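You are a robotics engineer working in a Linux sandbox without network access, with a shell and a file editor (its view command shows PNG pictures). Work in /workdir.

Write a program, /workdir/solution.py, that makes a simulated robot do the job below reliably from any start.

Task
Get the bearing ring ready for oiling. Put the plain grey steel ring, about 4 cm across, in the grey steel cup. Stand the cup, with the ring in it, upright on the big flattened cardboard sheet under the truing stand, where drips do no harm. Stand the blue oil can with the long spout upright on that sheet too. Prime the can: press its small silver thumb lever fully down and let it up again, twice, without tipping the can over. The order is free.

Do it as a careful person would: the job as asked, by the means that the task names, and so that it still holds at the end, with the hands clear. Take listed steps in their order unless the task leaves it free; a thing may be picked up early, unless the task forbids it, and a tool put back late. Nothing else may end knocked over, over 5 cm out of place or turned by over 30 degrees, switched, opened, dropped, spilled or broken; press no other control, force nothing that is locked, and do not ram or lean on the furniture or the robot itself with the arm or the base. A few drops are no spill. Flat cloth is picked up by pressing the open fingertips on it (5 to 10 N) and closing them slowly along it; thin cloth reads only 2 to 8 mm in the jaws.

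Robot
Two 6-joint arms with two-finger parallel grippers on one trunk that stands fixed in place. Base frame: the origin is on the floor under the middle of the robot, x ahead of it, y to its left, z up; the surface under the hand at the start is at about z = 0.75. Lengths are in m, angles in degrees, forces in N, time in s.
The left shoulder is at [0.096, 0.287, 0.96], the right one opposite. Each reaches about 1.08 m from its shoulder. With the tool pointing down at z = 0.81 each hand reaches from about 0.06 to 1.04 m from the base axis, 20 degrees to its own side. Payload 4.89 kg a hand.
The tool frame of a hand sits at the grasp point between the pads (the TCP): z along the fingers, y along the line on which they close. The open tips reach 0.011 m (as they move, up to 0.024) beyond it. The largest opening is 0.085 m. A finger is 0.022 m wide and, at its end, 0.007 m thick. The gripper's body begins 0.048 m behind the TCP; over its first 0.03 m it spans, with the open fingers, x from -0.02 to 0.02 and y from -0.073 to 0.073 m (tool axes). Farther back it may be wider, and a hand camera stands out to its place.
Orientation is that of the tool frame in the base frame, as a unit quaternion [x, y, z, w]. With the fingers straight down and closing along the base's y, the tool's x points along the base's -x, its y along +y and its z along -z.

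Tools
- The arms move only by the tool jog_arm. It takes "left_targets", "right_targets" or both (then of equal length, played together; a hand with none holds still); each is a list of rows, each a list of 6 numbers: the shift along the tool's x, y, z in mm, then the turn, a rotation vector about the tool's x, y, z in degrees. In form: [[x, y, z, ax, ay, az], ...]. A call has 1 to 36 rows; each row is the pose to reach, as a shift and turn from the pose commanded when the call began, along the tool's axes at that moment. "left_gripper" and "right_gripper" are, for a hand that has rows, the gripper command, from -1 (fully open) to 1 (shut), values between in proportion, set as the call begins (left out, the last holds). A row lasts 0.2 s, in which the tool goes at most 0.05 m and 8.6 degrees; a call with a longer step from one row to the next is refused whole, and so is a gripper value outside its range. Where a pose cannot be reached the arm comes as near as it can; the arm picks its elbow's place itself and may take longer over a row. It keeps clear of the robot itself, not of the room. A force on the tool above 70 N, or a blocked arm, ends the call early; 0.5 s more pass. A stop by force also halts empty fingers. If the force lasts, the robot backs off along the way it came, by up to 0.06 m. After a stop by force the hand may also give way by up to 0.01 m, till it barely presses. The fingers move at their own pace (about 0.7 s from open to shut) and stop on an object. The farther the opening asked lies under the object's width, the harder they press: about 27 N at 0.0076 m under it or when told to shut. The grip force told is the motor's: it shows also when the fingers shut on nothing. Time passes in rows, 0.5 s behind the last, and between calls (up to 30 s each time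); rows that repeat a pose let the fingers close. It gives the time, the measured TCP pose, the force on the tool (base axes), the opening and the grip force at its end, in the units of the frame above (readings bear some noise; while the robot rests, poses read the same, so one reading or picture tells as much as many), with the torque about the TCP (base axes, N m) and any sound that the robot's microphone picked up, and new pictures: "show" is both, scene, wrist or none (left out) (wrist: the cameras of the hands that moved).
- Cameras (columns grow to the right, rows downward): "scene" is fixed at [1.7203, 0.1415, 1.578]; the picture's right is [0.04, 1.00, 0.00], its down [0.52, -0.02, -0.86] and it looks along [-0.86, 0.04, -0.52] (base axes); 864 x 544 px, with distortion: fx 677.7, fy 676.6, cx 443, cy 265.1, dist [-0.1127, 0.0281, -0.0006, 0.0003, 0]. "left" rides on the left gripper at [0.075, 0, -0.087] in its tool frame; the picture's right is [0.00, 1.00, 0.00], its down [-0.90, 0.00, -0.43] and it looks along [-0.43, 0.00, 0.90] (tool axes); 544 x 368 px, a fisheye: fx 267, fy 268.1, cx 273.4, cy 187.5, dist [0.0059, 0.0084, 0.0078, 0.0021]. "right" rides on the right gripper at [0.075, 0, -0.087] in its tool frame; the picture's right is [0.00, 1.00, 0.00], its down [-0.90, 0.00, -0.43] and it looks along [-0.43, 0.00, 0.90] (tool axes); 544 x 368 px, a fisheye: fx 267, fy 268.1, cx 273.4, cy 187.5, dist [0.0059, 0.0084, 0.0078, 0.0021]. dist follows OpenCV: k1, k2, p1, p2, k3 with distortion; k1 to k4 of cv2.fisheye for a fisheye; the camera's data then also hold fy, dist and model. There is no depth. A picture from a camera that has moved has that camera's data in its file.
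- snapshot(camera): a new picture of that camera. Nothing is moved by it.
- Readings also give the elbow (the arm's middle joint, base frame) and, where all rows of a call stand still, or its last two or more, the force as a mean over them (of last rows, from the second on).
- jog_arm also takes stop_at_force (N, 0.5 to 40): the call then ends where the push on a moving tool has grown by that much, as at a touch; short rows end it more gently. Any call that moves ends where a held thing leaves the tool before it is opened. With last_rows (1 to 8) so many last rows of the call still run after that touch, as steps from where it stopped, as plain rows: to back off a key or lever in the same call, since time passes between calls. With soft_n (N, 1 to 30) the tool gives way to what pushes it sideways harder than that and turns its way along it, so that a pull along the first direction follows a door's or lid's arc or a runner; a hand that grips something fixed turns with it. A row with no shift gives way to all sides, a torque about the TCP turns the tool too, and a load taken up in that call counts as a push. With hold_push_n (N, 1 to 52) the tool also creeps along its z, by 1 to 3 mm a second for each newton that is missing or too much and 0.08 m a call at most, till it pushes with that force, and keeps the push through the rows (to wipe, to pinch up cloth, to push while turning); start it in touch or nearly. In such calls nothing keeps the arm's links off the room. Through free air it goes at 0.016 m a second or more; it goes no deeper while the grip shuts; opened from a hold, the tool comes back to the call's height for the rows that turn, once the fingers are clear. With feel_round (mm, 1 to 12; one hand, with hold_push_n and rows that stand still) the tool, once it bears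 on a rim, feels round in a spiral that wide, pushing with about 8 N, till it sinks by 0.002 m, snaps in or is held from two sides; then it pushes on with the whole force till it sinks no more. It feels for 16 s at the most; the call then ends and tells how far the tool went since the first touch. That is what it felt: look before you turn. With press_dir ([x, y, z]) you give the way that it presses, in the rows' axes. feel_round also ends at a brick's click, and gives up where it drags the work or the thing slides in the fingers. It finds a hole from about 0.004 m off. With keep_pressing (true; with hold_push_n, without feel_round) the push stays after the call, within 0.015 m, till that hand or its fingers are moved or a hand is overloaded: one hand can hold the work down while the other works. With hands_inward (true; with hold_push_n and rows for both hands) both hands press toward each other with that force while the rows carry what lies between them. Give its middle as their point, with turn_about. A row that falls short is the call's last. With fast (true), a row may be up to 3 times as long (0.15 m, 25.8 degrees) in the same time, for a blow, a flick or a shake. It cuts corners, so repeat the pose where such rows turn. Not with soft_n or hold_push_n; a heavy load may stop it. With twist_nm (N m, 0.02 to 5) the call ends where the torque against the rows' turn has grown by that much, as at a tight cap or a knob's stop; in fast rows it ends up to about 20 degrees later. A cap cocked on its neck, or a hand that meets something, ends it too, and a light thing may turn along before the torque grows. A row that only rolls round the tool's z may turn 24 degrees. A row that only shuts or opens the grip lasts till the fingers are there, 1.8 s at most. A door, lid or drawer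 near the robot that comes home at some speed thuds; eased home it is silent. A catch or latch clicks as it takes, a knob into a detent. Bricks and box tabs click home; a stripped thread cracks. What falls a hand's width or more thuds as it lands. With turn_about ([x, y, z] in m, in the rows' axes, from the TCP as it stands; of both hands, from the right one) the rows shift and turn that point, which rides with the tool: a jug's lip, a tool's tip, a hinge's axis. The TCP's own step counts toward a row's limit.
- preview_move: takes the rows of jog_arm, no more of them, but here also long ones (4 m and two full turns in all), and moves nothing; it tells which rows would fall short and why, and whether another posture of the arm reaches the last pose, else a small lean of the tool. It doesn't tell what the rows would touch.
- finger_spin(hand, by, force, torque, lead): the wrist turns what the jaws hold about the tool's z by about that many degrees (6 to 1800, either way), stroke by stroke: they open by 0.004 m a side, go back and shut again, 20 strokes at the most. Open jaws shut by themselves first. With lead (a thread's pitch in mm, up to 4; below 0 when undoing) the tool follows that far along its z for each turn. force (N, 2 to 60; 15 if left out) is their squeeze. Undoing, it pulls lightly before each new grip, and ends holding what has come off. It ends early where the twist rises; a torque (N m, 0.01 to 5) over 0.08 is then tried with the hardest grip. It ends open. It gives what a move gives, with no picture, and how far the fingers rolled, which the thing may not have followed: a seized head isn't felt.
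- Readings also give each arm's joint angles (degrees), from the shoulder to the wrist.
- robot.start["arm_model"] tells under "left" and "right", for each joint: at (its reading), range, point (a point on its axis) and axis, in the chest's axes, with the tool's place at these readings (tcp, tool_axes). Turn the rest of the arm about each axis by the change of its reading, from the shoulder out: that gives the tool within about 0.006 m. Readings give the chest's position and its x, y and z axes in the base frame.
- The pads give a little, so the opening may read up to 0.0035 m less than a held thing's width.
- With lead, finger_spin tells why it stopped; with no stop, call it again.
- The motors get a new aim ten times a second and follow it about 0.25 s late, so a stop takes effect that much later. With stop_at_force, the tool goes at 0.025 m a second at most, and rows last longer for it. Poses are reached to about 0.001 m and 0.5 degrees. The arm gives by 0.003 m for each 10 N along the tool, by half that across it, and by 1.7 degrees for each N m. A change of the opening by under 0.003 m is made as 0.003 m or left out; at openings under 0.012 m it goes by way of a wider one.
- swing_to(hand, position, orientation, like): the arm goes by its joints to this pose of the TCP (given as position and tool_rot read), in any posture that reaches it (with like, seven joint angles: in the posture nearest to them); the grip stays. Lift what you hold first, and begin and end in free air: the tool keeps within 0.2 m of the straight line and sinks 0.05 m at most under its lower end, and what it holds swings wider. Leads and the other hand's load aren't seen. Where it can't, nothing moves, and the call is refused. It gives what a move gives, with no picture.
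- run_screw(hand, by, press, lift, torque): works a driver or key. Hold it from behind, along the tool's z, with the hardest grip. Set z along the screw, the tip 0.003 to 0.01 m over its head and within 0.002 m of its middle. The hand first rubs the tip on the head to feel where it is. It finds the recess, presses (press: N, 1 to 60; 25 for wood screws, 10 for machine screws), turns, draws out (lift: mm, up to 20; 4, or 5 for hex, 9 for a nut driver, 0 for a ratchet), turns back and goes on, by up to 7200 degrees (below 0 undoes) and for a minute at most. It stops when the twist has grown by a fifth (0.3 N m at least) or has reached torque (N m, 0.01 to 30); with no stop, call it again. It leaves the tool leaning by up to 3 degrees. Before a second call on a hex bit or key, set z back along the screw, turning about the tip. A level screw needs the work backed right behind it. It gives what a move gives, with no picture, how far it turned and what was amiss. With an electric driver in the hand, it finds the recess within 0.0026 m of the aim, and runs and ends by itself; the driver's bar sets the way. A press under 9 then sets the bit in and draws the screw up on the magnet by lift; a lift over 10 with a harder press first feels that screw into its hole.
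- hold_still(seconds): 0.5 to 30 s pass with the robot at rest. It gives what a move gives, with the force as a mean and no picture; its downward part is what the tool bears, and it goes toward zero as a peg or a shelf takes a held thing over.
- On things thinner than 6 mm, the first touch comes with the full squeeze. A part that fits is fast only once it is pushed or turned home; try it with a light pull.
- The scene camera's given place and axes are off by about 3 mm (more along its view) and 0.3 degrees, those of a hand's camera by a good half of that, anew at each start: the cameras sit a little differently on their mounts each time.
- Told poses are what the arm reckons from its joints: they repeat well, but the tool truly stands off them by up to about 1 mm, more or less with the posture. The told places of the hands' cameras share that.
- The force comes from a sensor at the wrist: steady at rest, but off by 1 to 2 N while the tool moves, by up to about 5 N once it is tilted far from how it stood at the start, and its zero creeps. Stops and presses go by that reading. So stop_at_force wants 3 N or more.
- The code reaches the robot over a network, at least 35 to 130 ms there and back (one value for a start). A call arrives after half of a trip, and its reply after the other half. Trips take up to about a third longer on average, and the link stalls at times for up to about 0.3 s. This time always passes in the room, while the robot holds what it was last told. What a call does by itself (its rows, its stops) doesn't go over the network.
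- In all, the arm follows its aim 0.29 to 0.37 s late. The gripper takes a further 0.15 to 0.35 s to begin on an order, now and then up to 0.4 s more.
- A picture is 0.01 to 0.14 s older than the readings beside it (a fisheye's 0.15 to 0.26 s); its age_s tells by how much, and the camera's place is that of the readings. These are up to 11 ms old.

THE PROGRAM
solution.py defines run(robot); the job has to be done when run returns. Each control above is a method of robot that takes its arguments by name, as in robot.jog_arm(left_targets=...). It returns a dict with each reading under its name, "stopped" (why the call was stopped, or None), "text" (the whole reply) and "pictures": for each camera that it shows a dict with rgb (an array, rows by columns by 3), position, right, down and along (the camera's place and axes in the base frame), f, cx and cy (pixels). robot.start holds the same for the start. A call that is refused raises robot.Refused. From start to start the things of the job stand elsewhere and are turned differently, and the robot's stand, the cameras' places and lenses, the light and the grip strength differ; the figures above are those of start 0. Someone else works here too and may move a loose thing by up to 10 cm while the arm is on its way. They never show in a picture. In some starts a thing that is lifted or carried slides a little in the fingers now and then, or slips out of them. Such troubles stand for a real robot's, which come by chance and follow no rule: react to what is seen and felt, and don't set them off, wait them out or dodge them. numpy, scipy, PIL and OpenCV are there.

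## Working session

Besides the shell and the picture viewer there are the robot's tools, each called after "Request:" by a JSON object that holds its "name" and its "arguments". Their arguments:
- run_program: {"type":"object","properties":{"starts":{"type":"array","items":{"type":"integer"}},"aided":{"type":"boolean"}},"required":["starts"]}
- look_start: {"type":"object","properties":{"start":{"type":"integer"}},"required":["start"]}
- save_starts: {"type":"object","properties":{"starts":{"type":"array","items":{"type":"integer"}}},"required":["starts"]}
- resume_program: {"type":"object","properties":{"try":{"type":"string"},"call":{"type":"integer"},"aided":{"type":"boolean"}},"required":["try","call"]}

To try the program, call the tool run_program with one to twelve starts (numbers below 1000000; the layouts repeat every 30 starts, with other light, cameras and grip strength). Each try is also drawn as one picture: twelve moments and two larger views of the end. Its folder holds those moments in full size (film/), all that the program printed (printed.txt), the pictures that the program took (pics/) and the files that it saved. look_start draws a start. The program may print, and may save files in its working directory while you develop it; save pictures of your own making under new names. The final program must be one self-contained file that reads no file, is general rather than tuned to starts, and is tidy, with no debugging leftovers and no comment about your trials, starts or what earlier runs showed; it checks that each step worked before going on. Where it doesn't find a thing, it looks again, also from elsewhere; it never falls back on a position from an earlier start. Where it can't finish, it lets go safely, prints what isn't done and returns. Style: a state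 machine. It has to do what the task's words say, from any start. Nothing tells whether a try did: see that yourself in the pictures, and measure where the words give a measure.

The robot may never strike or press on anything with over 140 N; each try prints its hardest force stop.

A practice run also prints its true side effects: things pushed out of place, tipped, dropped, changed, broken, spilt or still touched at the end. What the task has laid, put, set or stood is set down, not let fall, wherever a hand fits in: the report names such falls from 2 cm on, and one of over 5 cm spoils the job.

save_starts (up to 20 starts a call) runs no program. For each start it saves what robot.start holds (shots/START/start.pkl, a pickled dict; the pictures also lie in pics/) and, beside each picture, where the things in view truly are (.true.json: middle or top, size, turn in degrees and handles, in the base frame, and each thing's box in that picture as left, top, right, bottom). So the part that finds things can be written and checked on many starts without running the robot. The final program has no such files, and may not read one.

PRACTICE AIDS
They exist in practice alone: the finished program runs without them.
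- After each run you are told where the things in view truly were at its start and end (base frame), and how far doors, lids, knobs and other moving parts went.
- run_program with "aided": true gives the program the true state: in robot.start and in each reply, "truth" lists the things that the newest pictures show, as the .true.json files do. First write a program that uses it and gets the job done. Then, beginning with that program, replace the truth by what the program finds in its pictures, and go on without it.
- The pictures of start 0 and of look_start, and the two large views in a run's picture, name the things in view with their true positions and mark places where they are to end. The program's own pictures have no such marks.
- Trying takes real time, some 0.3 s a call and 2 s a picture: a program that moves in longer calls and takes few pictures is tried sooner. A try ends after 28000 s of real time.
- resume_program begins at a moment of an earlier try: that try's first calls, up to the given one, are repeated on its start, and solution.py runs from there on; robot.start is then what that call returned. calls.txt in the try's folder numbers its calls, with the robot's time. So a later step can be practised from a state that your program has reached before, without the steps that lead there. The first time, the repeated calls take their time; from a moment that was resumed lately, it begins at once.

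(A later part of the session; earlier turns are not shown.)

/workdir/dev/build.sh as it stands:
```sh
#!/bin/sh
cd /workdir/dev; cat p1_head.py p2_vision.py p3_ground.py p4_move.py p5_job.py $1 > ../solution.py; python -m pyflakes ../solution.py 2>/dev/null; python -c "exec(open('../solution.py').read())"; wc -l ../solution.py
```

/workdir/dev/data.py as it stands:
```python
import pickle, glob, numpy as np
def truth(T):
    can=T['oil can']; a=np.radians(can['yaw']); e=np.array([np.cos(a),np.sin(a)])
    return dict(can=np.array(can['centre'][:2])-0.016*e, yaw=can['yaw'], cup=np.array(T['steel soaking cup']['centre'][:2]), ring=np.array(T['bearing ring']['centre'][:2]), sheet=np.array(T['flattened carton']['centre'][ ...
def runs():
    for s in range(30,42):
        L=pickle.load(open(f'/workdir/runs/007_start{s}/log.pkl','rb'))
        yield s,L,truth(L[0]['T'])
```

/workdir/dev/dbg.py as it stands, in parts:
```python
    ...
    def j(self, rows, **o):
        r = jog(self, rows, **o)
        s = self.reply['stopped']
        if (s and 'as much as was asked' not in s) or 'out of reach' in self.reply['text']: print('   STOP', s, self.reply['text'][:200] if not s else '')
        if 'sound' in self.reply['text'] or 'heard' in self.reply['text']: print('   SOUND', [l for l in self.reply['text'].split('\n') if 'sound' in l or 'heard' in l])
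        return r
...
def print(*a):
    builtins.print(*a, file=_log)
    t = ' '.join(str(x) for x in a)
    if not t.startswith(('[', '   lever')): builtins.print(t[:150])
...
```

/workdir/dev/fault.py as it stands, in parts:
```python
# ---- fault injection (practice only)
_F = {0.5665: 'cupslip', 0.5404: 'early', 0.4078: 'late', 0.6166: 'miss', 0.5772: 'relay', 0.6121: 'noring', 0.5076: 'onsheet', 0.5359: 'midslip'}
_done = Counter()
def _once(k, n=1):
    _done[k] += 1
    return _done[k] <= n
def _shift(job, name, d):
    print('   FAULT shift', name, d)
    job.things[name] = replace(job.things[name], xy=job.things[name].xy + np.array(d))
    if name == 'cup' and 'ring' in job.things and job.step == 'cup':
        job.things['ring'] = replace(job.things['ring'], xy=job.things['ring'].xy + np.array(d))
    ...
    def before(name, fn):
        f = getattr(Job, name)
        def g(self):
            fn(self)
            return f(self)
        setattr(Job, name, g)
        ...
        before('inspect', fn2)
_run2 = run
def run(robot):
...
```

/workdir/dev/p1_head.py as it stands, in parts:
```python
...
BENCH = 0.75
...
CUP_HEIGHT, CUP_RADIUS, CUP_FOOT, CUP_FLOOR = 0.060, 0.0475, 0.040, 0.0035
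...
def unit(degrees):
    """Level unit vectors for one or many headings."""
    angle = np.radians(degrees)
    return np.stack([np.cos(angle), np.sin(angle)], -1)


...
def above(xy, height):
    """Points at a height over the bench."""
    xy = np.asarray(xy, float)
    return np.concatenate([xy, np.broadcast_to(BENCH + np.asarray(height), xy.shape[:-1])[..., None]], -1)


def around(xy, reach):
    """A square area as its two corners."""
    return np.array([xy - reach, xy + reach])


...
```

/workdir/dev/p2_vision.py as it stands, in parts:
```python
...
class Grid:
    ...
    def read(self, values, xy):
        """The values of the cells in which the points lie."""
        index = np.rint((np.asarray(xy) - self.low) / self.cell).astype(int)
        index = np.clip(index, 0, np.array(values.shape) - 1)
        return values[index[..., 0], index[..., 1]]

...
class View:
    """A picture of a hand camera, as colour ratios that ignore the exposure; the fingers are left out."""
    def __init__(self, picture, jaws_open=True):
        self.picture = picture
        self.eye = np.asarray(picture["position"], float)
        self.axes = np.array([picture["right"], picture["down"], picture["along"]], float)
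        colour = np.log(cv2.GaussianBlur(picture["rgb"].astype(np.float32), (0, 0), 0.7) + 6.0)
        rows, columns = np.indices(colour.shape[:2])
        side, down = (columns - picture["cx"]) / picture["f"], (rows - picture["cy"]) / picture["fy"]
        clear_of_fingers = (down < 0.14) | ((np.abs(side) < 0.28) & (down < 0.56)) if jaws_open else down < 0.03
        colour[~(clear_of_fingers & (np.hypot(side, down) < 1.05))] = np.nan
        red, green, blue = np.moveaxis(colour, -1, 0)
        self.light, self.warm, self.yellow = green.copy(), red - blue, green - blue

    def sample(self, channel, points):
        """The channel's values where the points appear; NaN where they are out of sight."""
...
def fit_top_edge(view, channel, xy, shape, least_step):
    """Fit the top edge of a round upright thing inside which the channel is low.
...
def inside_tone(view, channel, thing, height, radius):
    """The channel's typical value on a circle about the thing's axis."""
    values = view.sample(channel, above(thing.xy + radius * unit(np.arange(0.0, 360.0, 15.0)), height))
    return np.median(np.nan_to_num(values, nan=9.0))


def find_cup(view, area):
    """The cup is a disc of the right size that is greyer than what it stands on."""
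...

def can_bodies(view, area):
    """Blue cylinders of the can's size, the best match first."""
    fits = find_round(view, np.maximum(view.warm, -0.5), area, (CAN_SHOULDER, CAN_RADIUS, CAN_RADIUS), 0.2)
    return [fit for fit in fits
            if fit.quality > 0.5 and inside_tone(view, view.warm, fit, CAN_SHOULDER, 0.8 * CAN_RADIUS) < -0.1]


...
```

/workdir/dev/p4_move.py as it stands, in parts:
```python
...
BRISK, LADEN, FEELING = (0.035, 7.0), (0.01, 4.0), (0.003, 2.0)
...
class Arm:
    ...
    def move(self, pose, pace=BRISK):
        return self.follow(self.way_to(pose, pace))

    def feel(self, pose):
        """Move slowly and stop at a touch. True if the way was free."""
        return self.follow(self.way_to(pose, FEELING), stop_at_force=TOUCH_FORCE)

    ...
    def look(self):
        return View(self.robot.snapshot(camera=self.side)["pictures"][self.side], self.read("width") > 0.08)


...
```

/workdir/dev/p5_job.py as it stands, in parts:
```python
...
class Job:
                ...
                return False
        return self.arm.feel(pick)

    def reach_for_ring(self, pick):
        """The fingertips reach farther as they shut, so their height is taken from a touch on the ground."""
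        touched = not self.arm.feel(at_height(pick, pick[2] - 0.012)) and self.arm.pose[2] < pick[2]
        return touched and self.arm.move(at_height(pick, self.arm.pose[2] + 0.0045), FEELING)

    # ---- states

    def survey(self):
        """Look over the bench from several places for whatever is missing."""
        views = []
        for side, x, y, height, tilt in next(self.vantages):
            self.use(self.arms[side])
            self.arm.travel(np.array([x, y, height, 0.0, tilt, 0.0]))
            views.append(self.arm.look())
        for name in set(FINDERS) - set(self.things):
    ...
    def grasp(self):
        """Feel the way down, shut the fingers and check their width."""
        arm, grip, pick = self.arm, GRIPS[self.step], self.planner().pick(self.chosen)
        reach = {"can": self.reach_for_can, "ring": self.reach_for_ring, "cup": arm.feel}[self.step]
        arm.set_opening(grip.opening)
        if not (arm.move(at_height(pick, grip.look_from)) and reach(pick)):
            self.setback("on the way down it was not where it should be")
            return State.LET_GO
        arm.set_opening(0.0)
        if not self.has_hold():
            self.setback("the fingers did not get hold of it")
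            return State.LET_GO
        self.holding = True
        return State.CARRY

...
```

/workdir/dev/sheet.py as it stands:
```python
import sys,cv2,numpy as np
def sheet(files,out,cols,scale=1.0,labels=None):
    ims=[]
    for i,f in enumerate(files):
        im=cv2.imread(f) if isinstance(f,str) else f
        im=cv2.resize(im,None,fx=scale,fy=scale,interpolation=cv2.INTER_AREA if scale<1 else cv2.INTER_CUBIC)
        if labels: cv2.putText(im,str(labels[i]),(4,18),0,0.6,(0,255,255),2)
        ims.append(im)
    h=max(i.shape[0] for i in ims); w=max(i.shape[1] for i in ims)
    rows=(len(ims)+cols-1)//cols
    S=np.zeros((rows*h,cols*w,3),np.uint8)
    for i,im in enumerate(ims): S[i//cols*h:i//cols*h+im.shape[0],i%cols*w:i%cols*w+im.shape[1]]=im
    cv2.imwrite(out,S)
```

Request:
{"name": "run_program", "arguments": {"starts": [3,21], "aided": true}}

```text
start 3: the program ran to its end; ended at 281 s after 146 calls; force stops 0; side effects: none; picture: runs/014_start3/film.png
truly, at the start (base frame, m): bearing ring middle [0.443, 0.272, 0.753], turned -109.0 degrees; steel soaking cup middle [0.332, 0.183, 0.78], turned -66.0 degrees; flattened carton middle [0.834, 0.226, 0.752], turned -90.0 degrees; oil can middle [0.32, -0.01, 0.837], turned -93.0 degrees; oil can thumb lever middle [0.323, 0.05, 0.873], turned to -0.0 degrees (shut 0.0, open 22.0); left feeler screw middle [0.758, 0.319, 1.026], turned to 0.0 degrees (shut 2160.0, open -1440.0); spoke nipple middle [0.759, 0.272, 1.059], turned to -220.0 degrees (shut 720.0, open -900.0); right feeler screw middle [0.753, 0.225, 1.021], turned to -0.0 degrees (shut 2160.0, open -1440.0); gauge arm middle [0.828, 0.28, 0.917], turned to 0.5 degrees (shut 0.0, open 32.0); thick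 cardboard core middle [0.599, -0.26, 0.787], turned -90.0 degrees; purple hanger packet middle [0.697, 0.351, 0.758], turned -174.0 degrees; left axle cup middle [0.953, 0.335, 1.101], slid to 0.0 (shut 0.003, open -0.03); left handwheel middle [0.957, 0.41, 1.105], turned to 0.0 degrees (shut 540.0, open -5400.0); black bicycle wheel middle [0.949, 0.257, 1.097], turned 87.0 degrees; black bicycle wheel axle middle [0.949, 0.257, 1.097], turned to -0.2 degrees (shut 0.0, open 360.0); hub flanges middle [0.949, 0.257, 1.097], turned to -0.3 degrees (shut 0.0, open 4.0)
truly, at the end (base frame, m): bearing ring middle [0.632, 0.192, 0.761], turned -115.0 degrees; steel soaking cup middle [0.633, 0.193, 0.784], turned -69.0 degrees; flattened carton middle [0.836, 0.226, 0.752], turned -90.0 degrees; oil can middle [0.661, 0.03, 0.841], turned -1.0 degrees; oil can thumb lever middle [0.601, 0.031, 0.877], turned to -0.0 degrees (shut 0.0, open 22.0)
truly, parts that move: oil can thumb lever turns from 0 (shut) to 22 (open) degrees: -0 at the start, -0 to 22 on the way, -0 at the end; left feeler screw turns from 2160 (shut) to -1440 (open) degrees: 0 at the start, 0 to 0 on the way, 0 at the end; spoke nipple turns from 720 (shut) to -900 (open) degrees: -220 at the start, -220 to 0 on the way, -40 at the end; right feeler screw turns from 2160 (shut) to -1440 (open) degrees: -0 at the start, -0 to -0 on the way, -0 at the end; gauge arm turns from 0 (shut) to 32 (open) degrees: 0.5 at the start, 0.5 to 0.8 on the way, 0.8 at the end; left axle cup slides from 3 (shut) to -30 (open) mm: 0 at the start, 0 to 0 on the way, 0 at the end; left handwheel turns from 540 (shut) to -5400 (open) degrees: 0 at the start, 0 to 0 on the way, 0 at the end; black bicycle wheel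 axle turns from 0 (shut) to 360 (open) degrees: -0.2 at the start, -0.2 to -0.2 on the way, -0.2 at the end
   SOUND ['heard: thud']
   SOUND ['heard: thud']
The ring is in the cup, the cup and the oil can stand on the sheet, and the can is primed.

start 21: the program ran to its end; ended at 296 s after 149 calls; force stops 0; side effects: none; picture: runs/014_start21/film.png
truly, at the start (base frame, m): bearing ring middle [0.284, 0.006, 0.753], turned -140.0 degrees; steel soaking cup middle [0.443, -0.17, 0.78], turned -43.0 degrees; flattened carton middle [0.884, 0.176, 0.752], turned -90.0 degrees; oil can middle [0.376, 0.013, 0.837], turned 90.0 degrees; oil can thumb lever middle [0.376, -0.047, 0.873], turned to -0.0 degrees (shut 0.0, open 22.0); spoke nipple middle [0.805, 0.217, 1.102], turned to -75.0 degrees (shut 720.0, open -900.0); right feeler screw middle [0.803, 0.175, 1.021], turned to -0.0 degrees (shut 2160.0, open -1440.0); spoke nipple middle [0.809, 0.222, 1.059], turned to -220.0 degrees (shut 720.0, open -900.0); spoke nipple middle [0.811, 0.218, 1.145], turned to -20.0 degrees (shut 720.0, open -900.0); left feeler screw middle [0.808, 0.269, 1.026], turned to 0.0 degrees (shut 2160.0, open -1440.0); thick cardboard core middle [0.649, -0.31, 0.787], turned -90.0 degrees; spoke nipple middle [0.882, 0.206, 1.251], turned to -360.0 degrees (shut 720.0, open -900.0); gauge arm middle [0.878, 0.23, 0.917], turned to 0.5 degrees (shut 0.0, open 32.0); spoke nipple middle [0.621, -0.449, 0.805], turned to 0.0 degrees (shut 720.0, open -900.0); spoke nipple middle [0.662, -0.435, 0.809], turned to 0.0 degrees (shut 720.0, open -900.0); spoke nipple middle [0.584, -0.472, 0.809], turned to 0.0 degrees (shut 720.0, open -900.0)
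truly, at the end (base frame, m): bearing ring middle [0.685, 0.133, 0.761], turned -147.0 degrees; steel soaking cup middle [0.688, 0.136, 0.784], turned -40.0 degrees; flattened carton middle [0.886, 0.176, 0.752], turned -90.0 degrees; oil can middle [0.712, -0.026, 0.841], turned -2.0 degrees; oil can thumb lever middle [0.652, -0.024, 0.877], turned to -0.0 degrees (shut 0.0, open 22.0)
truly, parts that move: oil can thumb lever turns from 0 (shut) to 22 (open) degrees: -0 at the start, -0 to 22 on the way, -0 at the end; spoke nipple turns from 720 (shut) to -900 (open) degrees: -75 at the start, -75 to -75 on the way, -75 at the end; right feeler screw turns from 2160 (shut) to -1440 (open) degrees: -0 at the start, -0 to -0 on the way, -0 at the end; spoke nipple turns from 720 (shut) to -900 (open) degrees: -220 at the start, -220 to -220 on the way, -220 at the end; spoke nipple turns from 720 (shut) to -900 (open) degrees: -20 at the start, -20 to -20 on the way, -20 at the end; left feeler screw turns from 2160 (shut) to -1440 (open) degrees: 0 at the start, 0 to 0 on the way, 0 at the end; spoke nipple turns from 720 (shut) to -900 (open) degrees: -360 at the start, -360 to -360 on the way, -360 at the end; gauge arm turns from 0 (shut) to 32 (open) degrees: 0.5 at the start, 0.5 to 1 on the way, 1 at the end
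   SOUND ['heard: thud']
   SOUND ['heard: thud']
The ring is in the cup, the cup and the oil can stand on the sheet, and the can is primed.
```

```bash
cd /workdir/dev; ls ../runs/014_start3/pics | grep png | tail -12; ls ../runs/014_start21/pics | grep png | tail -12; python - <<'E'
import glob
from sheet import sheet
f=[]
for s in (3,21):
    g=[x for x in sorted(glob.glob(f'../runs/014_start{s}/pics/*.png')) if 'scene' not in x]
    f+=g[-6:-3]
sheet(f,'../view/a.png',3,1.0,[x.split('/')[-1] for x in f])
E
```

```text
125_left.png
132_left.png
134_left.png
139_left.png
149_left.png
152_left.png
156_left.png
162_left.png
164_left.png
174_left.png
176_left.png
178_left.png
125_left.png
132_left.png
134_left.png
140_left.png
150_left.png
154_left.png
157_left.png
163_left.png
165_left.png
177_left.png
179_left.png
181_left.png
```

View /workdir/view/a.png

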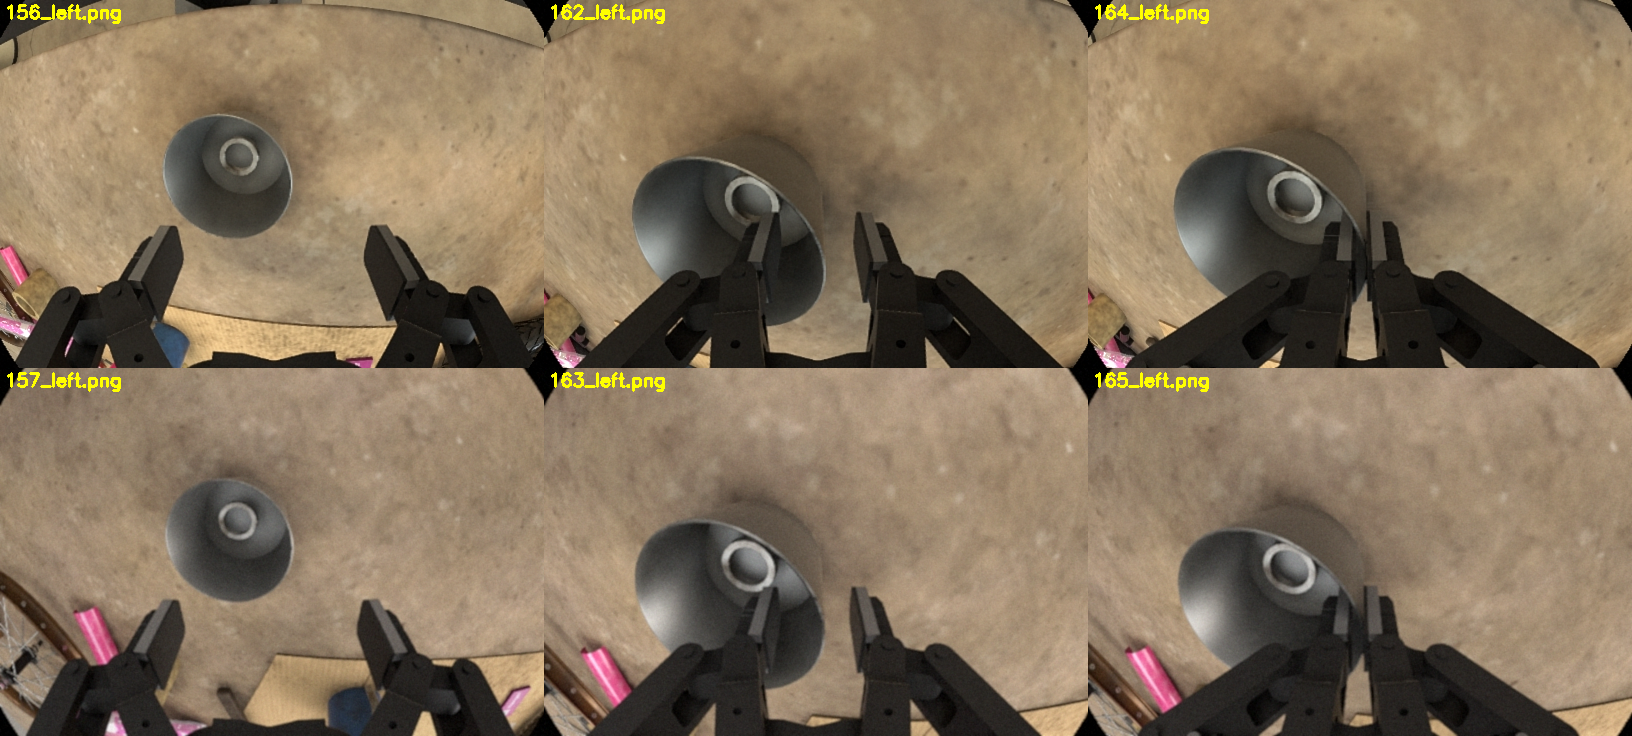

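```bash
cd /workdir/dev; cat v6.py | head -30; cat ../runs/014_start3/pics/162_left.json; grep -h 'aim  *cup' ../runs/014_start*/trace.txt
```

```text
exec(open('p1_head.py').read()+open('p2_vision.py').read()+open('p3_ground.py').read())
from data import *; from sheet import *; from cam import rectify
import time
ims=[]
for s,L,T in runs():
    V=[View(l['pic']) for l in L[:4]]; t=time.time()
    g=Ground(V,np.vstack([placed(SHAPES[k],T[k],T['yaw']) for k in ('can','cup','ring')]))
    t=time.time()-t
    im=rectify(L[0]['pic'],[0,0,0.75],[0,1,0],[1,0,0],(-0.7,1.0),(0.12,1.1),0.004)
    im2=rectify(L[3]['pic'],[0,0,0.75],[0,1,0],[1,0,0],(-0.7,1.0),(0.12,1.1),0.004)
    im=np.where(im.sum(-1,keepdims=True)<30,im2,im)[:g.room.shape[0],:g.room.shape[1]].copy()
    im[g.room==0]//=3
    im[(g.sheet_room>0)&(g.sheet_room<0.005)]=(0,255,0)
    im[(g.sheet_room>0.07)]=(255,0,0)
    a=g.sheet_spots((-0.09,-0.06,-0.12),0.08); b=g.sheet_spots((0.07,0.1,0.04),0.07)
    for p in a+b: cv2.circle(im,tuple(int(v) for v in ((p-g.grid.low)/0.004)[::-1]),2,(0,0,255),-1)
    ims.append(im[::-1,::-1].copy())
    print(s,g.has_sheet,[np.round(p-T['sheet'],3).tolist() for p in a+b],'%.1f'%t)
sheet(ims,'../view/a.png',4,1.1)
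L=pickle.load(open('../runs/008_start0/log.pkl','rb'))
for i,c,o in ((0,(0.506,0.212),1),(1,(0.506,0.212),0),(4,(0.506,0.212),1),(5,(0.506,0.212),1),(8,(0.73,0.325),1),(10,(0.73,0.325),1)):
    v=View(L[i]['pic'],o); cup=find_cup(v,around(np.array(c),0.16)); print(i,cup, cup and best_circle(v,-v.light,around(cup.xy,0.025),0.0035,0.0008))
for s,L,T in runs():
    o=[]
    for l in L:
        if l['name'].startswith('cup'):
            v=View(l['pic']); cup=find_cup(v,around(T['cup'],0.16)); o.append(round(best_circle(v,-v.light,around(cup.xy,0.025),0.0035,0.0008).quality,3))
    print(s,'empty',o)
{"position": [0.2515, 0.237, 0.893], "right": [0.0035, 0.992, -0.1262], "down": [0.9022, 0.0513, 0.4283], "along": [0.4313, -0.1154, -0.8948], "f": 267.0, "cx": 273.4, "cy": 187.5, "fy": 268.1, "dist": [0.0059, 0.0084, 0.0078, 0.0021], "model": "fisheye", "age_s": 0.23}[  248] aim       cup   l w0.0853 [0.4462, -0.1273, 0.1405, 0.3636] | cup(0.446 -0.173 q1.00) can(0.698 -0.027 q0.94 h-2) ring(0.445 -0.177 q0.37)
[  237] aim       cup   l w0.0853 [0.3269, 0.2267, 0.14, -0.242] | cup(0.328 0.180 q0.97) ring(0.327 0.179 q0.38) can(0.639 0.030 q0.94 h-2)
```

```bash
cd /workdir/dev; python - <<'E'
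p='p2_vision.py'; s=open(p).read()
old='''        clear_of_fingers = (down < 0.14) | ((np.abs(side) < 0.28) & (down < 0.56)) if jaws_open else down < 0.03
'''
new='''        if jaws_open:
            clear_of_fingers = (down < 0.14) | ((np.abs(side) < 0.28) & (down < 0.56))
        else:
            clear_of_fingers = (down < 0.03) | ((np.abs(side) > 0.36) & (down < 0.27))
'''
assert old in s
open(p,'w').write(s.replace(old,new))
E
cat > v7.py <<'E'
exec(open('p1_head.py').read()+open('p2_vision.py').read())
import json
from PIL import Image
def load(f):
    d=json.load(open(f+'.json')); d['rgb']=np.array(Image.open(f+'.png').convert('RGB')); return d
for f,c in (('../runs/014_start3/pics/162_left',(0.328,0.180)),('../runs/014_start21/pics/163_left',(0.446,-0.173))):
    v=View(load(f),False); c=np.array(c)
    print(find_cup(v,around(c,0.03)))
    for d in ((0,0),(0.01,0),(0,0.01),(-0.01,-0.01),(0.03,0),(0,0.03),(0,-0.03),(0,-0.09)):
        t=fit_top_edge(v,v.warm+0.2*v.light,c+d,(CUP_HEIGHT,CUP_RADIUS,CUP_FOOT),0.08)
        print('  ',d,np.round((t.xy-c)*1e3,1),round(t.quality,2),[round(inside_tone(v,v.warm,t,CUP_HEIGHT,s*CUP_RADIUS),2) for s in (.3,.8)])
    normals = unit(np.arange(0.0, 360.0, 5.0)); height,radius,foot=CUP_HEIGHT,CUP_RADIUS,CUP_FOOT
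    shrink = height / (v.eye[2] - BENCH)
    ws = shrink * normals @ (v.eye[:2] - c) + foot * (1 - shrink) - radius
    ins=np.isfinite(v.sample(v.warm, above(c + (radius + 0.004) * normals, height)))
    print('  usable',(ins&(ws<0.001)).sum(),'in sight',ins.sum())
    o=v.sample(v.warm, above(c + 1.25*radius * normals, height)); i=v.sample(v.warm, above(c + 0.75*radius * normals, height))
    print(np.round((o-i)[np.isfinite(o-i)],2))
E
python v7.py
```

```text
None
   (0, 0) [0. 0.] 0.0 [np.float32(9.0), np.float32(9.0)]
   (0.01, 0) [10.  0.] 0.0 [np.float32(9.0), np.float32(9.0)]
   (0, 0.01) [ 0. 10.] 0.0 [np.float32(9.0), np.float32(9.0)]
   (-0.01, -0.01) [-10. -10.] 0.0 [np.float32(0.06), np.float32(4.74)]
   (0.03, 0) [30.  0.] 0.0 [np.float32(9.0), np.float32(9.0)]
   (0, 0.03) [ 0. 30.] 0.0 [np.float32(9.0), np.float32(9.0)]
   (0, -0.03) [  0. -30.] 0.0 [np.float32(0.01), np.float32(4.71)]
   (0, -0.09) [  0. -90.] 0.0 [np.float32(0.37), np.float32(0.38)]
  usable 18 in sight 30
[0.27 0.43 0.43 0.43 0.46 0.52 0.5  0.54 0.51 0.49 0.48 0.47 0.48 0.43
 0.44 0.42 0.4  0.41 0.4  0.41 0.39 0.4  0.38 0.36 0.37 0.34]
None
   (0, 0) [0. 0.] 0.0 [np.float32(9.0), np.float32(9.0)]
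   (0.01, 0) [10.  0.] 0.0 [np.float32(9.0), np.float32(9.0)]
   (0, 0.01) [ 0. 10.] 0.0 [np.float32(9.0), np.float32(9.0)]
   (-0.01, -0.01) [-10. -10.] 0.0 [np.float32(0.07), np.float32(4.68)]
   (0.03, 0) [30.  0.] 0.0 [np.float32(9.0), np.float32(9.0)]
   (0, 0.03) [ 0. 30.] 0.0 [np.float32(9.0), np.float32(9.0)]
   (0, -0.03) [  0. -30.] 0.0 [np.float32(0.06), np.float32(4.68)]
   (0, -0.09) [  0. -90.] 0.0 [np.float32(0.33), np.float32(0.35)]
  usable 19 in sight 32
[0.28 0.28 0.3  0.31 0.2  0.22 0.27 0.23 0.22 0.29 0.28 0.28 0.33 0.31
 0.31 0.28 0.29 0.27 0.26 0.28 0.28 0.32 0.31 0.32 0.3  0.3  0.31 0.3 ]
```

```bash
cd /workdir/dev; python - <<'E'
p='p2_vision.py'; s=open(p).read()
old='''def can_bodies(view, area):
'''
new='''def shows_rim_about(view, xy):
    """Whether as much of the cup's rim as is in sight lies about that axis, being greyer inside than outside."""
    normals = unit(np.arange(0.0, 360.0, 5.0))
    inside, outside = (view.sample(view.warm, above(xy + share * CUP_RADIUS * normals, CUP_HEIGHT))
                       for share in (0.75, 1.25))
    return np.sum(outside - inside > 0.08) > 2 * np.sum(outside - inside <= 0.08)


def can_bodies(view, area):
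'''
s=s.replace(old,new); open(p,'w').write(s)
E
cat > v7.py <<'E'
exec(open('p1_head.py').read()+open('p2_vision.py').read())
import json
from PIL import Image
def load(f):
    d=json.load(open(f+'.json')); d['rgb']=np.array(Image.open(f+'.png').convert('RGB')); return d
for f,c in (('../runs/014_start3/pics/162_left',(0.328,0.180)),('../runs/014_start21/pics/163_left',(0.446,-0.173))):
    v=View(load(f),False); c=np.array(c)
    for dx in np.arange(-0.05,0.051,0.005):
        print('%6.3f '%dx+''.join('#' if shows_rim_about(v,c+(dx,dy)) else ('+' if abs(dx)+abs(dy)<1e-6 else '.') for dy in np.arange(-0.1,0.101,0.005)))
E
python v7.py
```

```text
-0.050 .........................................
-0.045 .........................................
-0.040 .........................................
-0.035 .........................................
-0.030 .........................................
-0.025 .........................................
-0.020 .........................................
-0.015 .........................................
-0.010 ..................####...................
-0.005 .................#######.................
-0.000 .................#######....#............
 0.005 .................######..................
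 0.010 .................#####...................
 0.015 .................###.....................
 0.020 .........................................
 0.025 .........................................
 0.030 .........................................
 0.035 .........................................
 0.040 .........................................
 0.045 .........................................
 0.050 .........................................
-0.050 .........................................
-0.045 .........................................
-0.040 .........................................
-0.035 .........................................
-0.030 .........................................
-0.025 .........................................
-0.020 .........................................
-0.015 .........................................
-0.010 ...................####..................
-0.005 ..................######.................
-0.000 ..................######.................
 0.005 .................######..................
 0.010 ..................####...................
 0.015 ..................##.....................
 0.020 .........................................
 0.025 .........................................
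 0.030 .........................................
 0.035 .........................................
 0.040 .........................................
 0.045 .........................................
 0.050 .........................................
```

```bash
cd /workdir/dev; python - <<'E'
p='p5_job.py'; s=open(p).read()
old='''    # ---- states
'''
new='''    def reach_for_cup(self, pick):
        """Put the fingers astride the wall and see that it is the side of the cup that was meant."""
        return self.arm.feel(pick) and shows_rim_about(self.arm.look(), self.things["cup"].xy)

    # ---- states
'''
s=s.replace(old,new)
s=s.replace('"ring": self.reach_for_ring, "cup": arm.feel}','"ring": self.reach_for_ring, "cup": self.reach_for_cup}')
open(p,'w').write(s)
p='fault.py'; s=open(p).read()
s=s.replace("0.5359: 'midslip'}","0.5359: 'midslip', 0.4981: 'late2', 0.5121: 'postpone', 0.6218: 'cupaway', 0.4728: 'late3'}")
s=s.replace("_run2 = run","""    if fault in ('late2', 'late3'):
        D = {'late2': {'can': [(0.0, -0.06), (0.008, 0.0)], 'cup': [(0.0, -0.092), (0.0, -0.018)], 'ring': [(0.014, 0.0), (0.0, 0.012)]},
             'late3': {'can': [(-0.05, 0.0), (0.05, 0.0)], 'cup': [(0.05, -0.046), (0.008, 0.006)], 'ring': [(0.022, 0.01), (0.008, 0.0)]}}[fault]
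        def fn(j):
            if D[j.step]: _shift(j, j.step, D[j.step].pop(0))
        before('grasp', fn)
    if fault == 'postpone':
        def fn(j):
            if _once('a'): j.postponed['ring'] += 1
        before('plan', fn)
    if fault == 'cupaway':
        D = [(0.0, 0.025), (0.045, 0.0), (0.0, -0.09)]
        def fn(j):
            if j.step == 'ring' and D:
                d = D.pop(0); print('   FAULT hand off by', d)
                j.arm.move(j.arm.pose + (*d, 0, 0, 0, 0), LADEN)
                j.things['cup'] = replace(j.things['cup'], xy=j.things['cup'].xy + d)
        before('set_down', fn)
_run2 = run""")
open(p,'w').write(s)
E
./build.sh "dbg.py fault.py"
```

```text
1104 ../solution.py
```

Request:
{"name": "run_program", "arguments": {"starts": [7,5,20,12,11], "aided": true}}

```text
start 7: the program ran to its end; ended at 374 s after 189 calls; force stops 0; side effects: none; picture: runs/015_start7/film.png
truly, at the start (base frame, m): bearing ring middle [0.37, 0.425, 0.753], turned -14.0 degrees; steel soaking cup middle [0.399, 0.222, 0.78], turned -46.0 degrees; flattened carton middle [0.984, 0.377, 0.752], turned -90.0 degrees; oil can middle [0.432, -0.043, 0.837], turned -33.0 degrees; oil can thumb lever middle [0.381, -0.01, 0.873], turned to -0.0 degrees (shut 0.0, open 22.0); thick cardboard core middle [0.749, -0.11, 0.787], turned -90.0 degrees
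truly, at the end (base frame, m): bearing ring middle [0.779, 0.342, 0.761], turned -20.0 degrees; steel soaking cup middle [0.781, 0.343, 0.784], turned -44.0 degrees; flattened carton middle [0.986, 0.376, 0.752], turned -90.0 degrees; oil can middle [0.809, 0.18, 0.841], turned 0.0 degrees; oil can thumb lever middle [0.749, 0.18, 0.877], turned to -0.0 degrees (shut 0.0, open 22.0)
truly, parts that move: oil can thumb lever turns from 0 (shut) to 22 (open) degrees: -0 at the start, -0 to 22 on the way, -0 at the end; wrench adjusting screw turns from -1440 (shut) to 1620 (open) degrees: -0 at the start, -0 to -0 on the way, -0 at the end; wrench jaw slides from -16 (shut) to 18 (open) mm: -0 at the start, -0 to -0 on the way, -0 at the end; right feeler screw turns from 2160 (shut) to -1440 (open) degrees: -0 at the start, -0 to -0 on the way, -0 at the end; gauge arm turns from 0 (shut) to 32 (open) degrees: 0.5 at the start, 0.5 to 0.9 on the way, 0.9 at the end; left feeler screw turns from 2160 (shut) to -1440 (open) degrees: 0 at the start, 0 to 0 on the way, 0 at the end; right handwheel turns from 2160 (shut) to -3240 (open) degrees: -0 at the start, -0 to -0 on the way, -0 at the end; spoke nipple turns from 720 (shut) to -900 (open) degrees: -270 at the start, -270 to -40 on the way, -270 at the end
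   FAULT late
   FAULT shift can (0.02, 0.03)
While trying to stand the oil can on the sheet: on the way down it was not where it should be.
   SOUND ['heard: thud']
   SOUND ['heard: thud']
   FAULT shift ring (0.0, 0.03)
While trying to put the ring in the cup: on the way down it was not where it should be.
   FAULT shift cup (0.03, -0.04)
While trying to stand the cup on the sheet: on the way down it was not where it should be.
The ring is in the cup, the cup and the oil can stand on the sheet, and the can is primed.

start 5: the program ran to its end; ended at 426 s after 204 calls; force stops 0; side effects: none; picture: runs/015_start5/film.png
truly, at the start (base frame, m): bearing ring middle [0.431, 0.092, 0.753], turned -49.0 degrees; steel soaking cup middle [0.571, 0.28, 0.78], turned -172.0 degrees; flattened carton middle [1.034, 0.226, 0.752], turned -90.0 degrees; oil can middle [0.478, -0.243, 0.837], turned -34.0 degrees; oil can thumb lever middle [0.429, -0.209, 0.873], turned to -0.0 degrees (shut 0.0, open 22.0); thick cardboard core middle [0.799, -0.26, 0.787], turned -90.0 degrees; spoke nipple middle [0.771, -0.399, 0.805], turned to 0.0 degrees (shut 720.0, open -900.0); spoke nipple middle [0.812, -0.385, 0.809], turned to 0.0 degrees (shut 720.0, open -900.0); black seat pin middle [0.888, -0.288, 0.76], turned 136.0 degrees; wrapped pink chain guard middle [0.936, -0.315, 0.813], turned -125.0 degrees
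truly, at the end (base frame, m): bearing ring middle [0.842, 0.185, 0.761], turned 2.0 degrees; steel soaking cup middle [0.833, 0.19, 0.784], turned -171.0 degrees; flattened carton middle [1.036, 0.226, 0.752], turned -90.0 degrees; oil can middle [0.841, 0.027, 0.841], turned 1.0 degrees; oil can thumb lever middle [0.781, 0.026, 0.877], turned to -0.0 degrees (shut 0.0, open 22.0)
truly, parts that move: oil can thumb lever turns from 0 (shut) to 22 (open) degrees: -0 at the start, -0 to 22 on the way, -0 at the end; spoke nipple turns from 720 (shut) to -900 (open) degrees: 0 at the start, 0 to 0 on the way, 0 at the end; spoke nipple turns from 720 (shut) to -900 (open) degrees: 0 at the start, 0 to 0 on the way, 0 at the end; spoke nipple turns from 720 (shut) to -900 (open) degrees: 0 at the start, 0 to 0 on the way, 0 at the end; spoke nipple turns from 720 (shut) to -900 (open) degrees: 0 at the start, 0 to 0 on the way, 0 at the end; wrench adjusting screw turns from -1440 (shut) to 1620 (open) degrees: -0 at the start, -0 to -0 on the way, -0 at the end; wrench jaw slides from -16 (shut) to 18 (open) mm: -0 at the start, -0 to -0 on the way, -0 at the end; right feeler screw turns from 2160 (shut) to -1440 (open) degrees: -0 at the start, -0 to -0 on the way, -0 at the end
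   FAULT late2
   FAULT shift can (0.0, -0.06)
While trying to stand the oil can on the sheet: on the way down it was not where it should be.
   FAULT shift can (0.008, 0.0)
   FAULT shift ring (0.014, 0.0)
While trying to put the ring in the cup: on the way down it was not where it should be.
   FAULT shift ring (0.0, 0.012)
   FAULT shift cup (0.0, -0.092)
While trying to stand the cup on the sheet: on the way down it was not where it should be.
   FAULT shift cup (0.0, -0.018)
While trying to stand the cup on the sheet: on the way down it was not where it should be.
The ring is in the cup, the cup and the oil can stand on the sheet, and the can is primed.

start 20: the program ran to its end; ended at 389 s after 203 calls; force stops 0; side effects: none; picture: runs/015_start20/film.png
truly, at the start (base frame, m): bearing ring middle [0.32, 0.3, 0.753], turned 38.0 degrees; steel soaking cup middle [0.463, 0.364, 0.78], turned 44.0 degrees; flattened carton middle [0.884, 0.376, 0.752], turned -90.0 degrees; oil can middle [0.442, 0.087, 0.837], turned -98.0 degrees; oil can thumb lever middle [0.45, 0.147, 0.873], turned to -0.0 degrees (shut 0.0, open 22.0); left feeler screw middle [0.808, 0.469, 1.026], turned to 0.0 degrees (shut 2160.0, open -1440.0); thick cardboard core middle [0.649, -0.11, 0.787], turned -90.0 degrees; right feeler screw middle [0.803, 0.375, 1.021], turned to -0.0 degrees (shut 2160.0, open -1440.0)
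truly, at the end (base frame, m): bearing ring middle [0.674, 0.341, 0.761], turned 70.0 degrees; steel soaking cup middle [0.686, 0.346, 0.784], turned 56.0 degrees; flattened carton middle [0.886, 0.376, 0.752], turned -90.0 degrees; oil can middle [0.712, 0.182, 0.841], turned 1.0 degrees; oil can thumb lever middle [0.652, 0.181, 0.877], turned to -0.0 degrees (shut 0.0, open 22.0)
truly, parts that move: oil can thumb lever turns from 0 (shut) to 22 (open) degrees: -0 at the start, -0 to 22 on the way, -0 at the end; left feeler screw turns from 2160 (shut) to -1440 (open) degrees: 0 at the start, 0 to 0 on the way, 0 at the end; right feeler screw turns from 2160 (shut) to -1440 (open) degrees: -0 at the start, -0 to -0 on the way, -0 at the end; spoke nipple turns from 720 (shut) to -900 (open) degrees: -75 at the start, -75 to -75 on the way, -75 at the end; spoke nipple turns from 720 (shut) to -900 (open) degrees: -220 at the start, -220 to -220 on the way, -220 at the end; wrench adjusting screw turns from -1440 (shut) to 1620 (open) degrees: -0 at the start, -0 to -0 on the way, -0 at the end; wrench jaw slides from -16 (shut) to 18 (open) mm: -0 at the start, -0 to -0 on the way, -0 at the end; spoke nipple turns from 720 (shut) to -900 (open) degrees: 0 at the start, -220 to 0 on the way, -220 at the end
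   FAULT late3
   FAULT shift can (-0.05, 0.0)
While trying to stand the oil can on the sheet: on the way down it was not where it should be.
   FAULT shift can (0.05, 0.0)
While trying to stand the oil can on the sheet: on the way down it was not where it should be.
   SOUND ['heard: thud']
   FAULT shift ring (0.022, 0.01)
While trying to put the ring in the cup: the fingers did not get hold of it.
   FAULT shift ring (0.008, 0.0)
   FAULT shift cup (0.05, -0.046)
While trying to stand the cup on the sheet: on the way down it was not where it should be.
   FAULT shift cup (0.008, 0.006)
The ring is in the cup, the cup and the oil can stand on the sheet, and the can is primed.

start 12: the program ran to its end; ended at 290 s after 145 calls; force stops 0; side effects: none; picture: runs/015_start12/film.png
truly, at the start (base frame, m): bearing ring middle [0.246, 0.276, 0.753], turned -175.0 degrees; steel soaking cup middle [0.411, 0.192, 0.78], turned 101.0 degrees; flattened carton middle [0.834, 0.226, 0.752], turned -90.0 degrees; oil can middle [0.377, -0.125, 0.837], turned 84.0 degrees; oil can thumb lever middle [0.372, -0.185, 0.873], turned to -0.0 degrees (shut 0.0, open 22.0); left feeler screw middle [0.758, 0.319, 1.026], turned to 0.0 degrees (shut 2160.0, open -1440.0); spoke nipple middle [0.759, 0.272, 1.059], turned to -220.0 degrees (shut 720.0, open -900.0); spoke nipple middle [0.773, 0.27, 1.018], turned to -40.0 degrees (shut 720.0, open -900.0); thick cardboard core middle [0.599, -0.26, 0.787], turned -90.0 degrees; right feeler screw middle [0.753, 0.225, 1.021], turned to -0.0 degrees (shut 2160.0, open -1440.0); spoke nipple middle [0.795, 0.273, 0.98], turned to -15.0 degrees (shut 720.0, open -900.0); wrapped pink chain guard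 middle [0.736, -0.315, 0.813], turned -125.0 degrees; black seat pin middle [0.688, -0.288, 0.76], turned 136.0 degrees; gauge arm middle [0.828, 0.28, 0.917], turned to 0.5 degrees (shut 0.0, open 32.0); purple hanger packet middle [0.697, 0.351, 0.758], turned -174.0 degrees; pipe wrench middle [0.751, -0.123, 0.763], turned -167.0 degrees
truly, at the end (base frame, m): bearing ring middle [0.633, 0.194, 0.761], turned -130.0 degrees; steel soaking cup middle [0.632, 0.194, 0.784], turned 102.0 degrees; flattened carton middle [0.835, 0.226, 0.752], turned -90.0 degrees; oil can middle [0.655, 0.035, 0.841], turned -1.0 degrees; oil can thumb lever middle [0.595, 0.035, 0.877], turned to -0.0 degrees (shut 0.0, open 22.0)
truly, parts that move: oil can thumb lever turns from 0 (shut) to 22 (open) degrees: -0 at the start, -0 to 22 on the way, -0 at the end; left feeler screw turns from 2160 (shut) to -1440 (open) degrees: 0 at the start, 0 to 0 on the way, 0 at the end; spoke nipple turns from 720 (shut) to -900 (open) degrees: -220 at the start, -220 to -220 on the way, -220 at the end; spoke nipple turns from 720 (shut) to -900 (open) degrees: -40 at the start, -40 to -40 on the way, -40 at the end; right feeler screw turns from 2160 (shut) to -1440 (open) degrees: -0 at the start, -0 to -0 on the way, -0 at the end; spoke nipple turns from 720 (shut) to -900 (open) degrees: -15 at the start, -15 to -15 on the way, -15 at the end; gauge arm turns from 0 (shut) to 32 (open) degrees: 0.5 at the start, 0.5 to 1.3 on the way, 1.3 at the end; wrench adjusting screw turns from -1440 (shut) to 1620 (open) degrees: -0 at the start, -0 to -0 on the way, -0 at the end
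   FAULT postpone
   SOUND ['heard: thud']
   SOUND ['heard: thud']
The ring is in the cup, the cup and the oil can stand on the sheet, and the can is primed.

start 11: the program ran to its end; ended at 392 s after 189 calls; force stops 0; side effects: none; picture: runs/015_start11/film.png
truly, at the start (base frame, m): bearing ring middle [0.356, 0.368, 0.753], turned -142.0 degrees; steel soaking cup middle [0.381, 0.016, 0.78], turned -22.0 degrees; flattened carton middle [0.934, 0.226, 0.752], turned -90.0 degrees; oil can middle [0.546, -0.134, 0.837], turned 72.0 degrees; oil can thumb lever middle [0.528, -0.191, 0.873], turned to -0.0 degrees (shut 0.0, open 22.0); left feeler screw middle [0.858, 0.319, 1.026], turned to 0.0 degrees (shut 2160.0, open -1440.0); spoke nipple middle [0.859, 0.272, 1.059], turned to -220.0 degrees (shut 720.0, open -900.0); right feeler screw middle [0.853, 0.225, 1.021], turned to -0.0 degrees (shut 2160.0, open -1440.0); thick cardboard core middle [0.699, -0.26, 0.787], turned -90.0 degrees; spoke nipple middle [0.895, 0.273, 0.98], turned to -15.0 degrees (shut 720.0, open -900.0); wrapped pink chain guard middle [0.836, -0.315, 0.813], turned -125.0 degrees; black seat pin middle [0.788, -0.288, 0.76], turned 136.0 degrees; gauge arm middle [0.928, 0.28, 0.917], turned to 0.5 degrees (shut 0.0, open 32.0); purple hanger packet middle [0.797, 0.351, 0.758], turned -174.0 degrees; pipe wrench middle [0.851, -0.123, 0.763], turned -167.0 degrees; pink mudguard middle [0.835, -0.452, 0.797], turned -91.0 degrees
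truly, at the end (base frame, m): bearing ring middle [0.731, 0.192, 0.761], turned -69.0 degrees; steel soaking cup middle [0.732, 0.194, 0.784], turned -3.0 degrees; flattened carton middle [0.936, 0.226, 0.752], turned -90.0 degrees; oil can middle [0.762, 0.029, 0.841], turned -2.0 degrees; oil can thumb lever middle [0.702, 0.031, 0.877], turned to -0.0 degrees (shut 0.0, open 22.0)
truly, parts that move: oil can thumb lever turns from 0 (shut) to 22 (open) degrees: -0 at the start, -0 to 22 on the way, -0 at the end; left feeler screw turns from 2160 (shut) to -1440 (open) degrees: 0 at the start, 0 to 0 on the way, 0 at the end; spoke nipple turns from 720 (shut) to -900 (open) degrees: -220 at the start, -220 to -220 on the way, -220 at the end; right feeler screw turns from 2160 (shut) to -1440 (open) degrees: -0 at the start, -0 to -0 on the way, -0 at the end; spoke nipple turns from 720 (shut) to -900 (open) degrees: -15 at the start, -15 to -15 on the way, -15 at the end; gauge arm turns from 0 (shut) to 32 (open) degrees: 0.5 at the start, 0.5 to 1.4 on the way, 1.4 at the end; wrench adjusting screw turns from -1440 (shut) to 1620 (open) degrees: -0 at the start, -0 to -0 on the way, -0 at the end; spoke nipple turns from 720 (shut) to -900 (open) degrees: 0 at the start, 0 to 0 on the way, 0 at the end
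   FAULT cupaway
   SOUND ['heard: thud']
   SOUND ['heard: thud']
   FAULT hand off by (0.0, 0.025)
While trying to put the ring in the cup: the hand did not go into the cup.
While trying to put the ring in the cup: the cup is not where it was seen before.
   FAULT hand off by (0.045, 0.0)
While trying to put the ring in the cup: the hand did not go into the cup.
While trying to put the ring in the cup: the cup is not where it was seen before.
   FAULT hand off by (0.0, -0.09)
The ring is in the cup, the cup and the oil can stand on the sheet, and the can is primed.
```

```bash
cd /workdir/runs; grep -v '   lever' 015_start11/trace.txt | grep -A22 'hand off by (0.0, 0.025)' | cut -c1-150; grep -h 'set_down  ring' 01[0-5]*/trace.txt | awk '{print $(NF>0?0:0)}' | sed 's/.*\[\([^]]*\)\] |.*/\1/' | awk -F, '{print $3}' | sort -n | tr '\n' ' '
```

```text
   FAULT hand off by (0.0, 0.025)
While trying to put the ring in the cup: the hand did not go into the cup.
[  232] set_down  ring  l w0.0345 [0.3794, 0.0383, 0.1049, -0.001] | can(0.743 0.028 q0.94 h-2) cup(0.380 0.038 q0.96) ring(0.355 0.365 q0.27)
While trying to put the ring in the cup: the cup is not where it was seen before.
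[  235] align     ring  l w0.0345 [0.4198, 0.0382, 0.1047, -0.0002] | can(0.743 0.028 q0.94 h-2) cup(0.380 0.014 q0.98) ring(0.355 0.365 q0.27)
[  239] align     ring  l w0.0345 [0.3798, 0.0129, 0.1052, 0.0] | can(0.743 0.028 q0.94 h-2) cup(0.380 0.013 q0.96) ring(0.355 0.365 q0.27)
   FAULT hand off by (0.045, 0.0)
While trying to put the ring in the cup: the hand did not go into the cup.
[  245] set_down  ring  l w0.0345 [0.4244, 0.0137, 0.1047, 0.0] | can(0.743 0.028 q0.94 h-2) cup(0.425 0.013 q0.96) ring(0.355 0.365 q0.27)
While trying to put the ring in the cup: the cup is not where it was seen before.
[  247] align     ring  l w0.0345 [0.4647, 0.0126, 0.1054, 0.0002] | can(0.743 0.028 q0.94 h-2) cup(0.380 0.013 q0.98) ring(0.355 0.365 q0.27)
[  252] align     ring  l w0.0345 [0.3797, 0.0124, 0.1047, 0.1149] | can(0.743 0.028 q0.94 h-2) cup(0.380 0.013 q0.96) ring(0.355 0.365 q0.27)
   FAULT hand off by (0.0, -0.09)
[  264] set_down  ring  l w0.0345 [0.3789, -0.0778, 0.0383, 0.1149] | can(0.743 0.028 q0.94 h-2) cup(0.380 -0.077 q0.96) ring(0.355 0.365 q0.27)
[  271] let_go    ring  l w0.0851 [0.3789, -0.0772, 0.2297, 0.1149] | can(0.743 0.028 q0.94 h-2) cup(0.380 -0.077 q0.96) ring(0.355 0.365 q0.27)
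[  273] check     ring  l w0.0851 [0.379, -0.0772, 0.2297, 0.1148] | can(0.743 0.028 q0.94 h-2) cup(0.378 0.012 q1.00) ring(0.379 -0.081 q0.20)
[  273] plan      ring  l w0.0851 [0.379, -0.0772, 0.2297, 0.1148] | can(0.743 0.028 q0.94 h-2) cup(0.378 0.012 q1.00) ring(0.379 -0.081 q0.20)
[  291] aim       ring  l w0.0851 [0.3779, -0.0787, 0.0792, -79.8605] | can(0.743 0.028 q0.94 h-2) cup(0.378 0.012 q1.00) ring(0.378 -0.078 q0.25)
[  304] grasp     ring  l w0.0324 [0.3779, -0.0783, 0.0247, -80.3448] | can(0.743 0.028 q0.94 h-2) cup(0.378 0.012 q1.00) ring(0.378 -0.078 q0.25)
[  313] carry     ring  l w0.0324 [0.3791, 0.0117, 0.104, -20.1685] | can(0.743 0.028 q0.94 h-2) cup(0.378 0.012 q1.00) ring(0.378 -0.078 q0.25)
[  317] align     ring  l w0.0324 [0.3796, 0.0146, 0.1054, -20.2814] | can(0.743 0.028 q0.94 h-2) cup(0.379 0.014 q1.00) ring(0.378 -0.078 q0.25)
[  325] set_down  ring  l w0.0324 [0.3793, 0.0145, 0.041, -20.2814] | can(0.743 0.028 q0.94 h-2) cup(0.379 0.014 q1.00) ring(0.378 -0.078 q0.25)
[  333] let_go    ring  l w0.0849 [0.3794, 0.0149, 0.2296, -20.2814] | can(0.743 0.028 q0.94 h-2) cup(0.379 0.014 q1.00) ring(0.378 -0.078 q0.25)
 0.0264  0.0383  0.0399  0.0402  0.0403  0.0404  0.0404  0.0405  0.0405  0.0406  0.0406  0.0407  0.0408  0.0409  0.041  0.041  0.041  0.041  0.0411  0.0412  0.0412  0.0412  0.0414  0.0414  0.0415  0.0415  0.0418  0.0418  0.042  0.0421  0.0444  0.1047  0.1049 
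```

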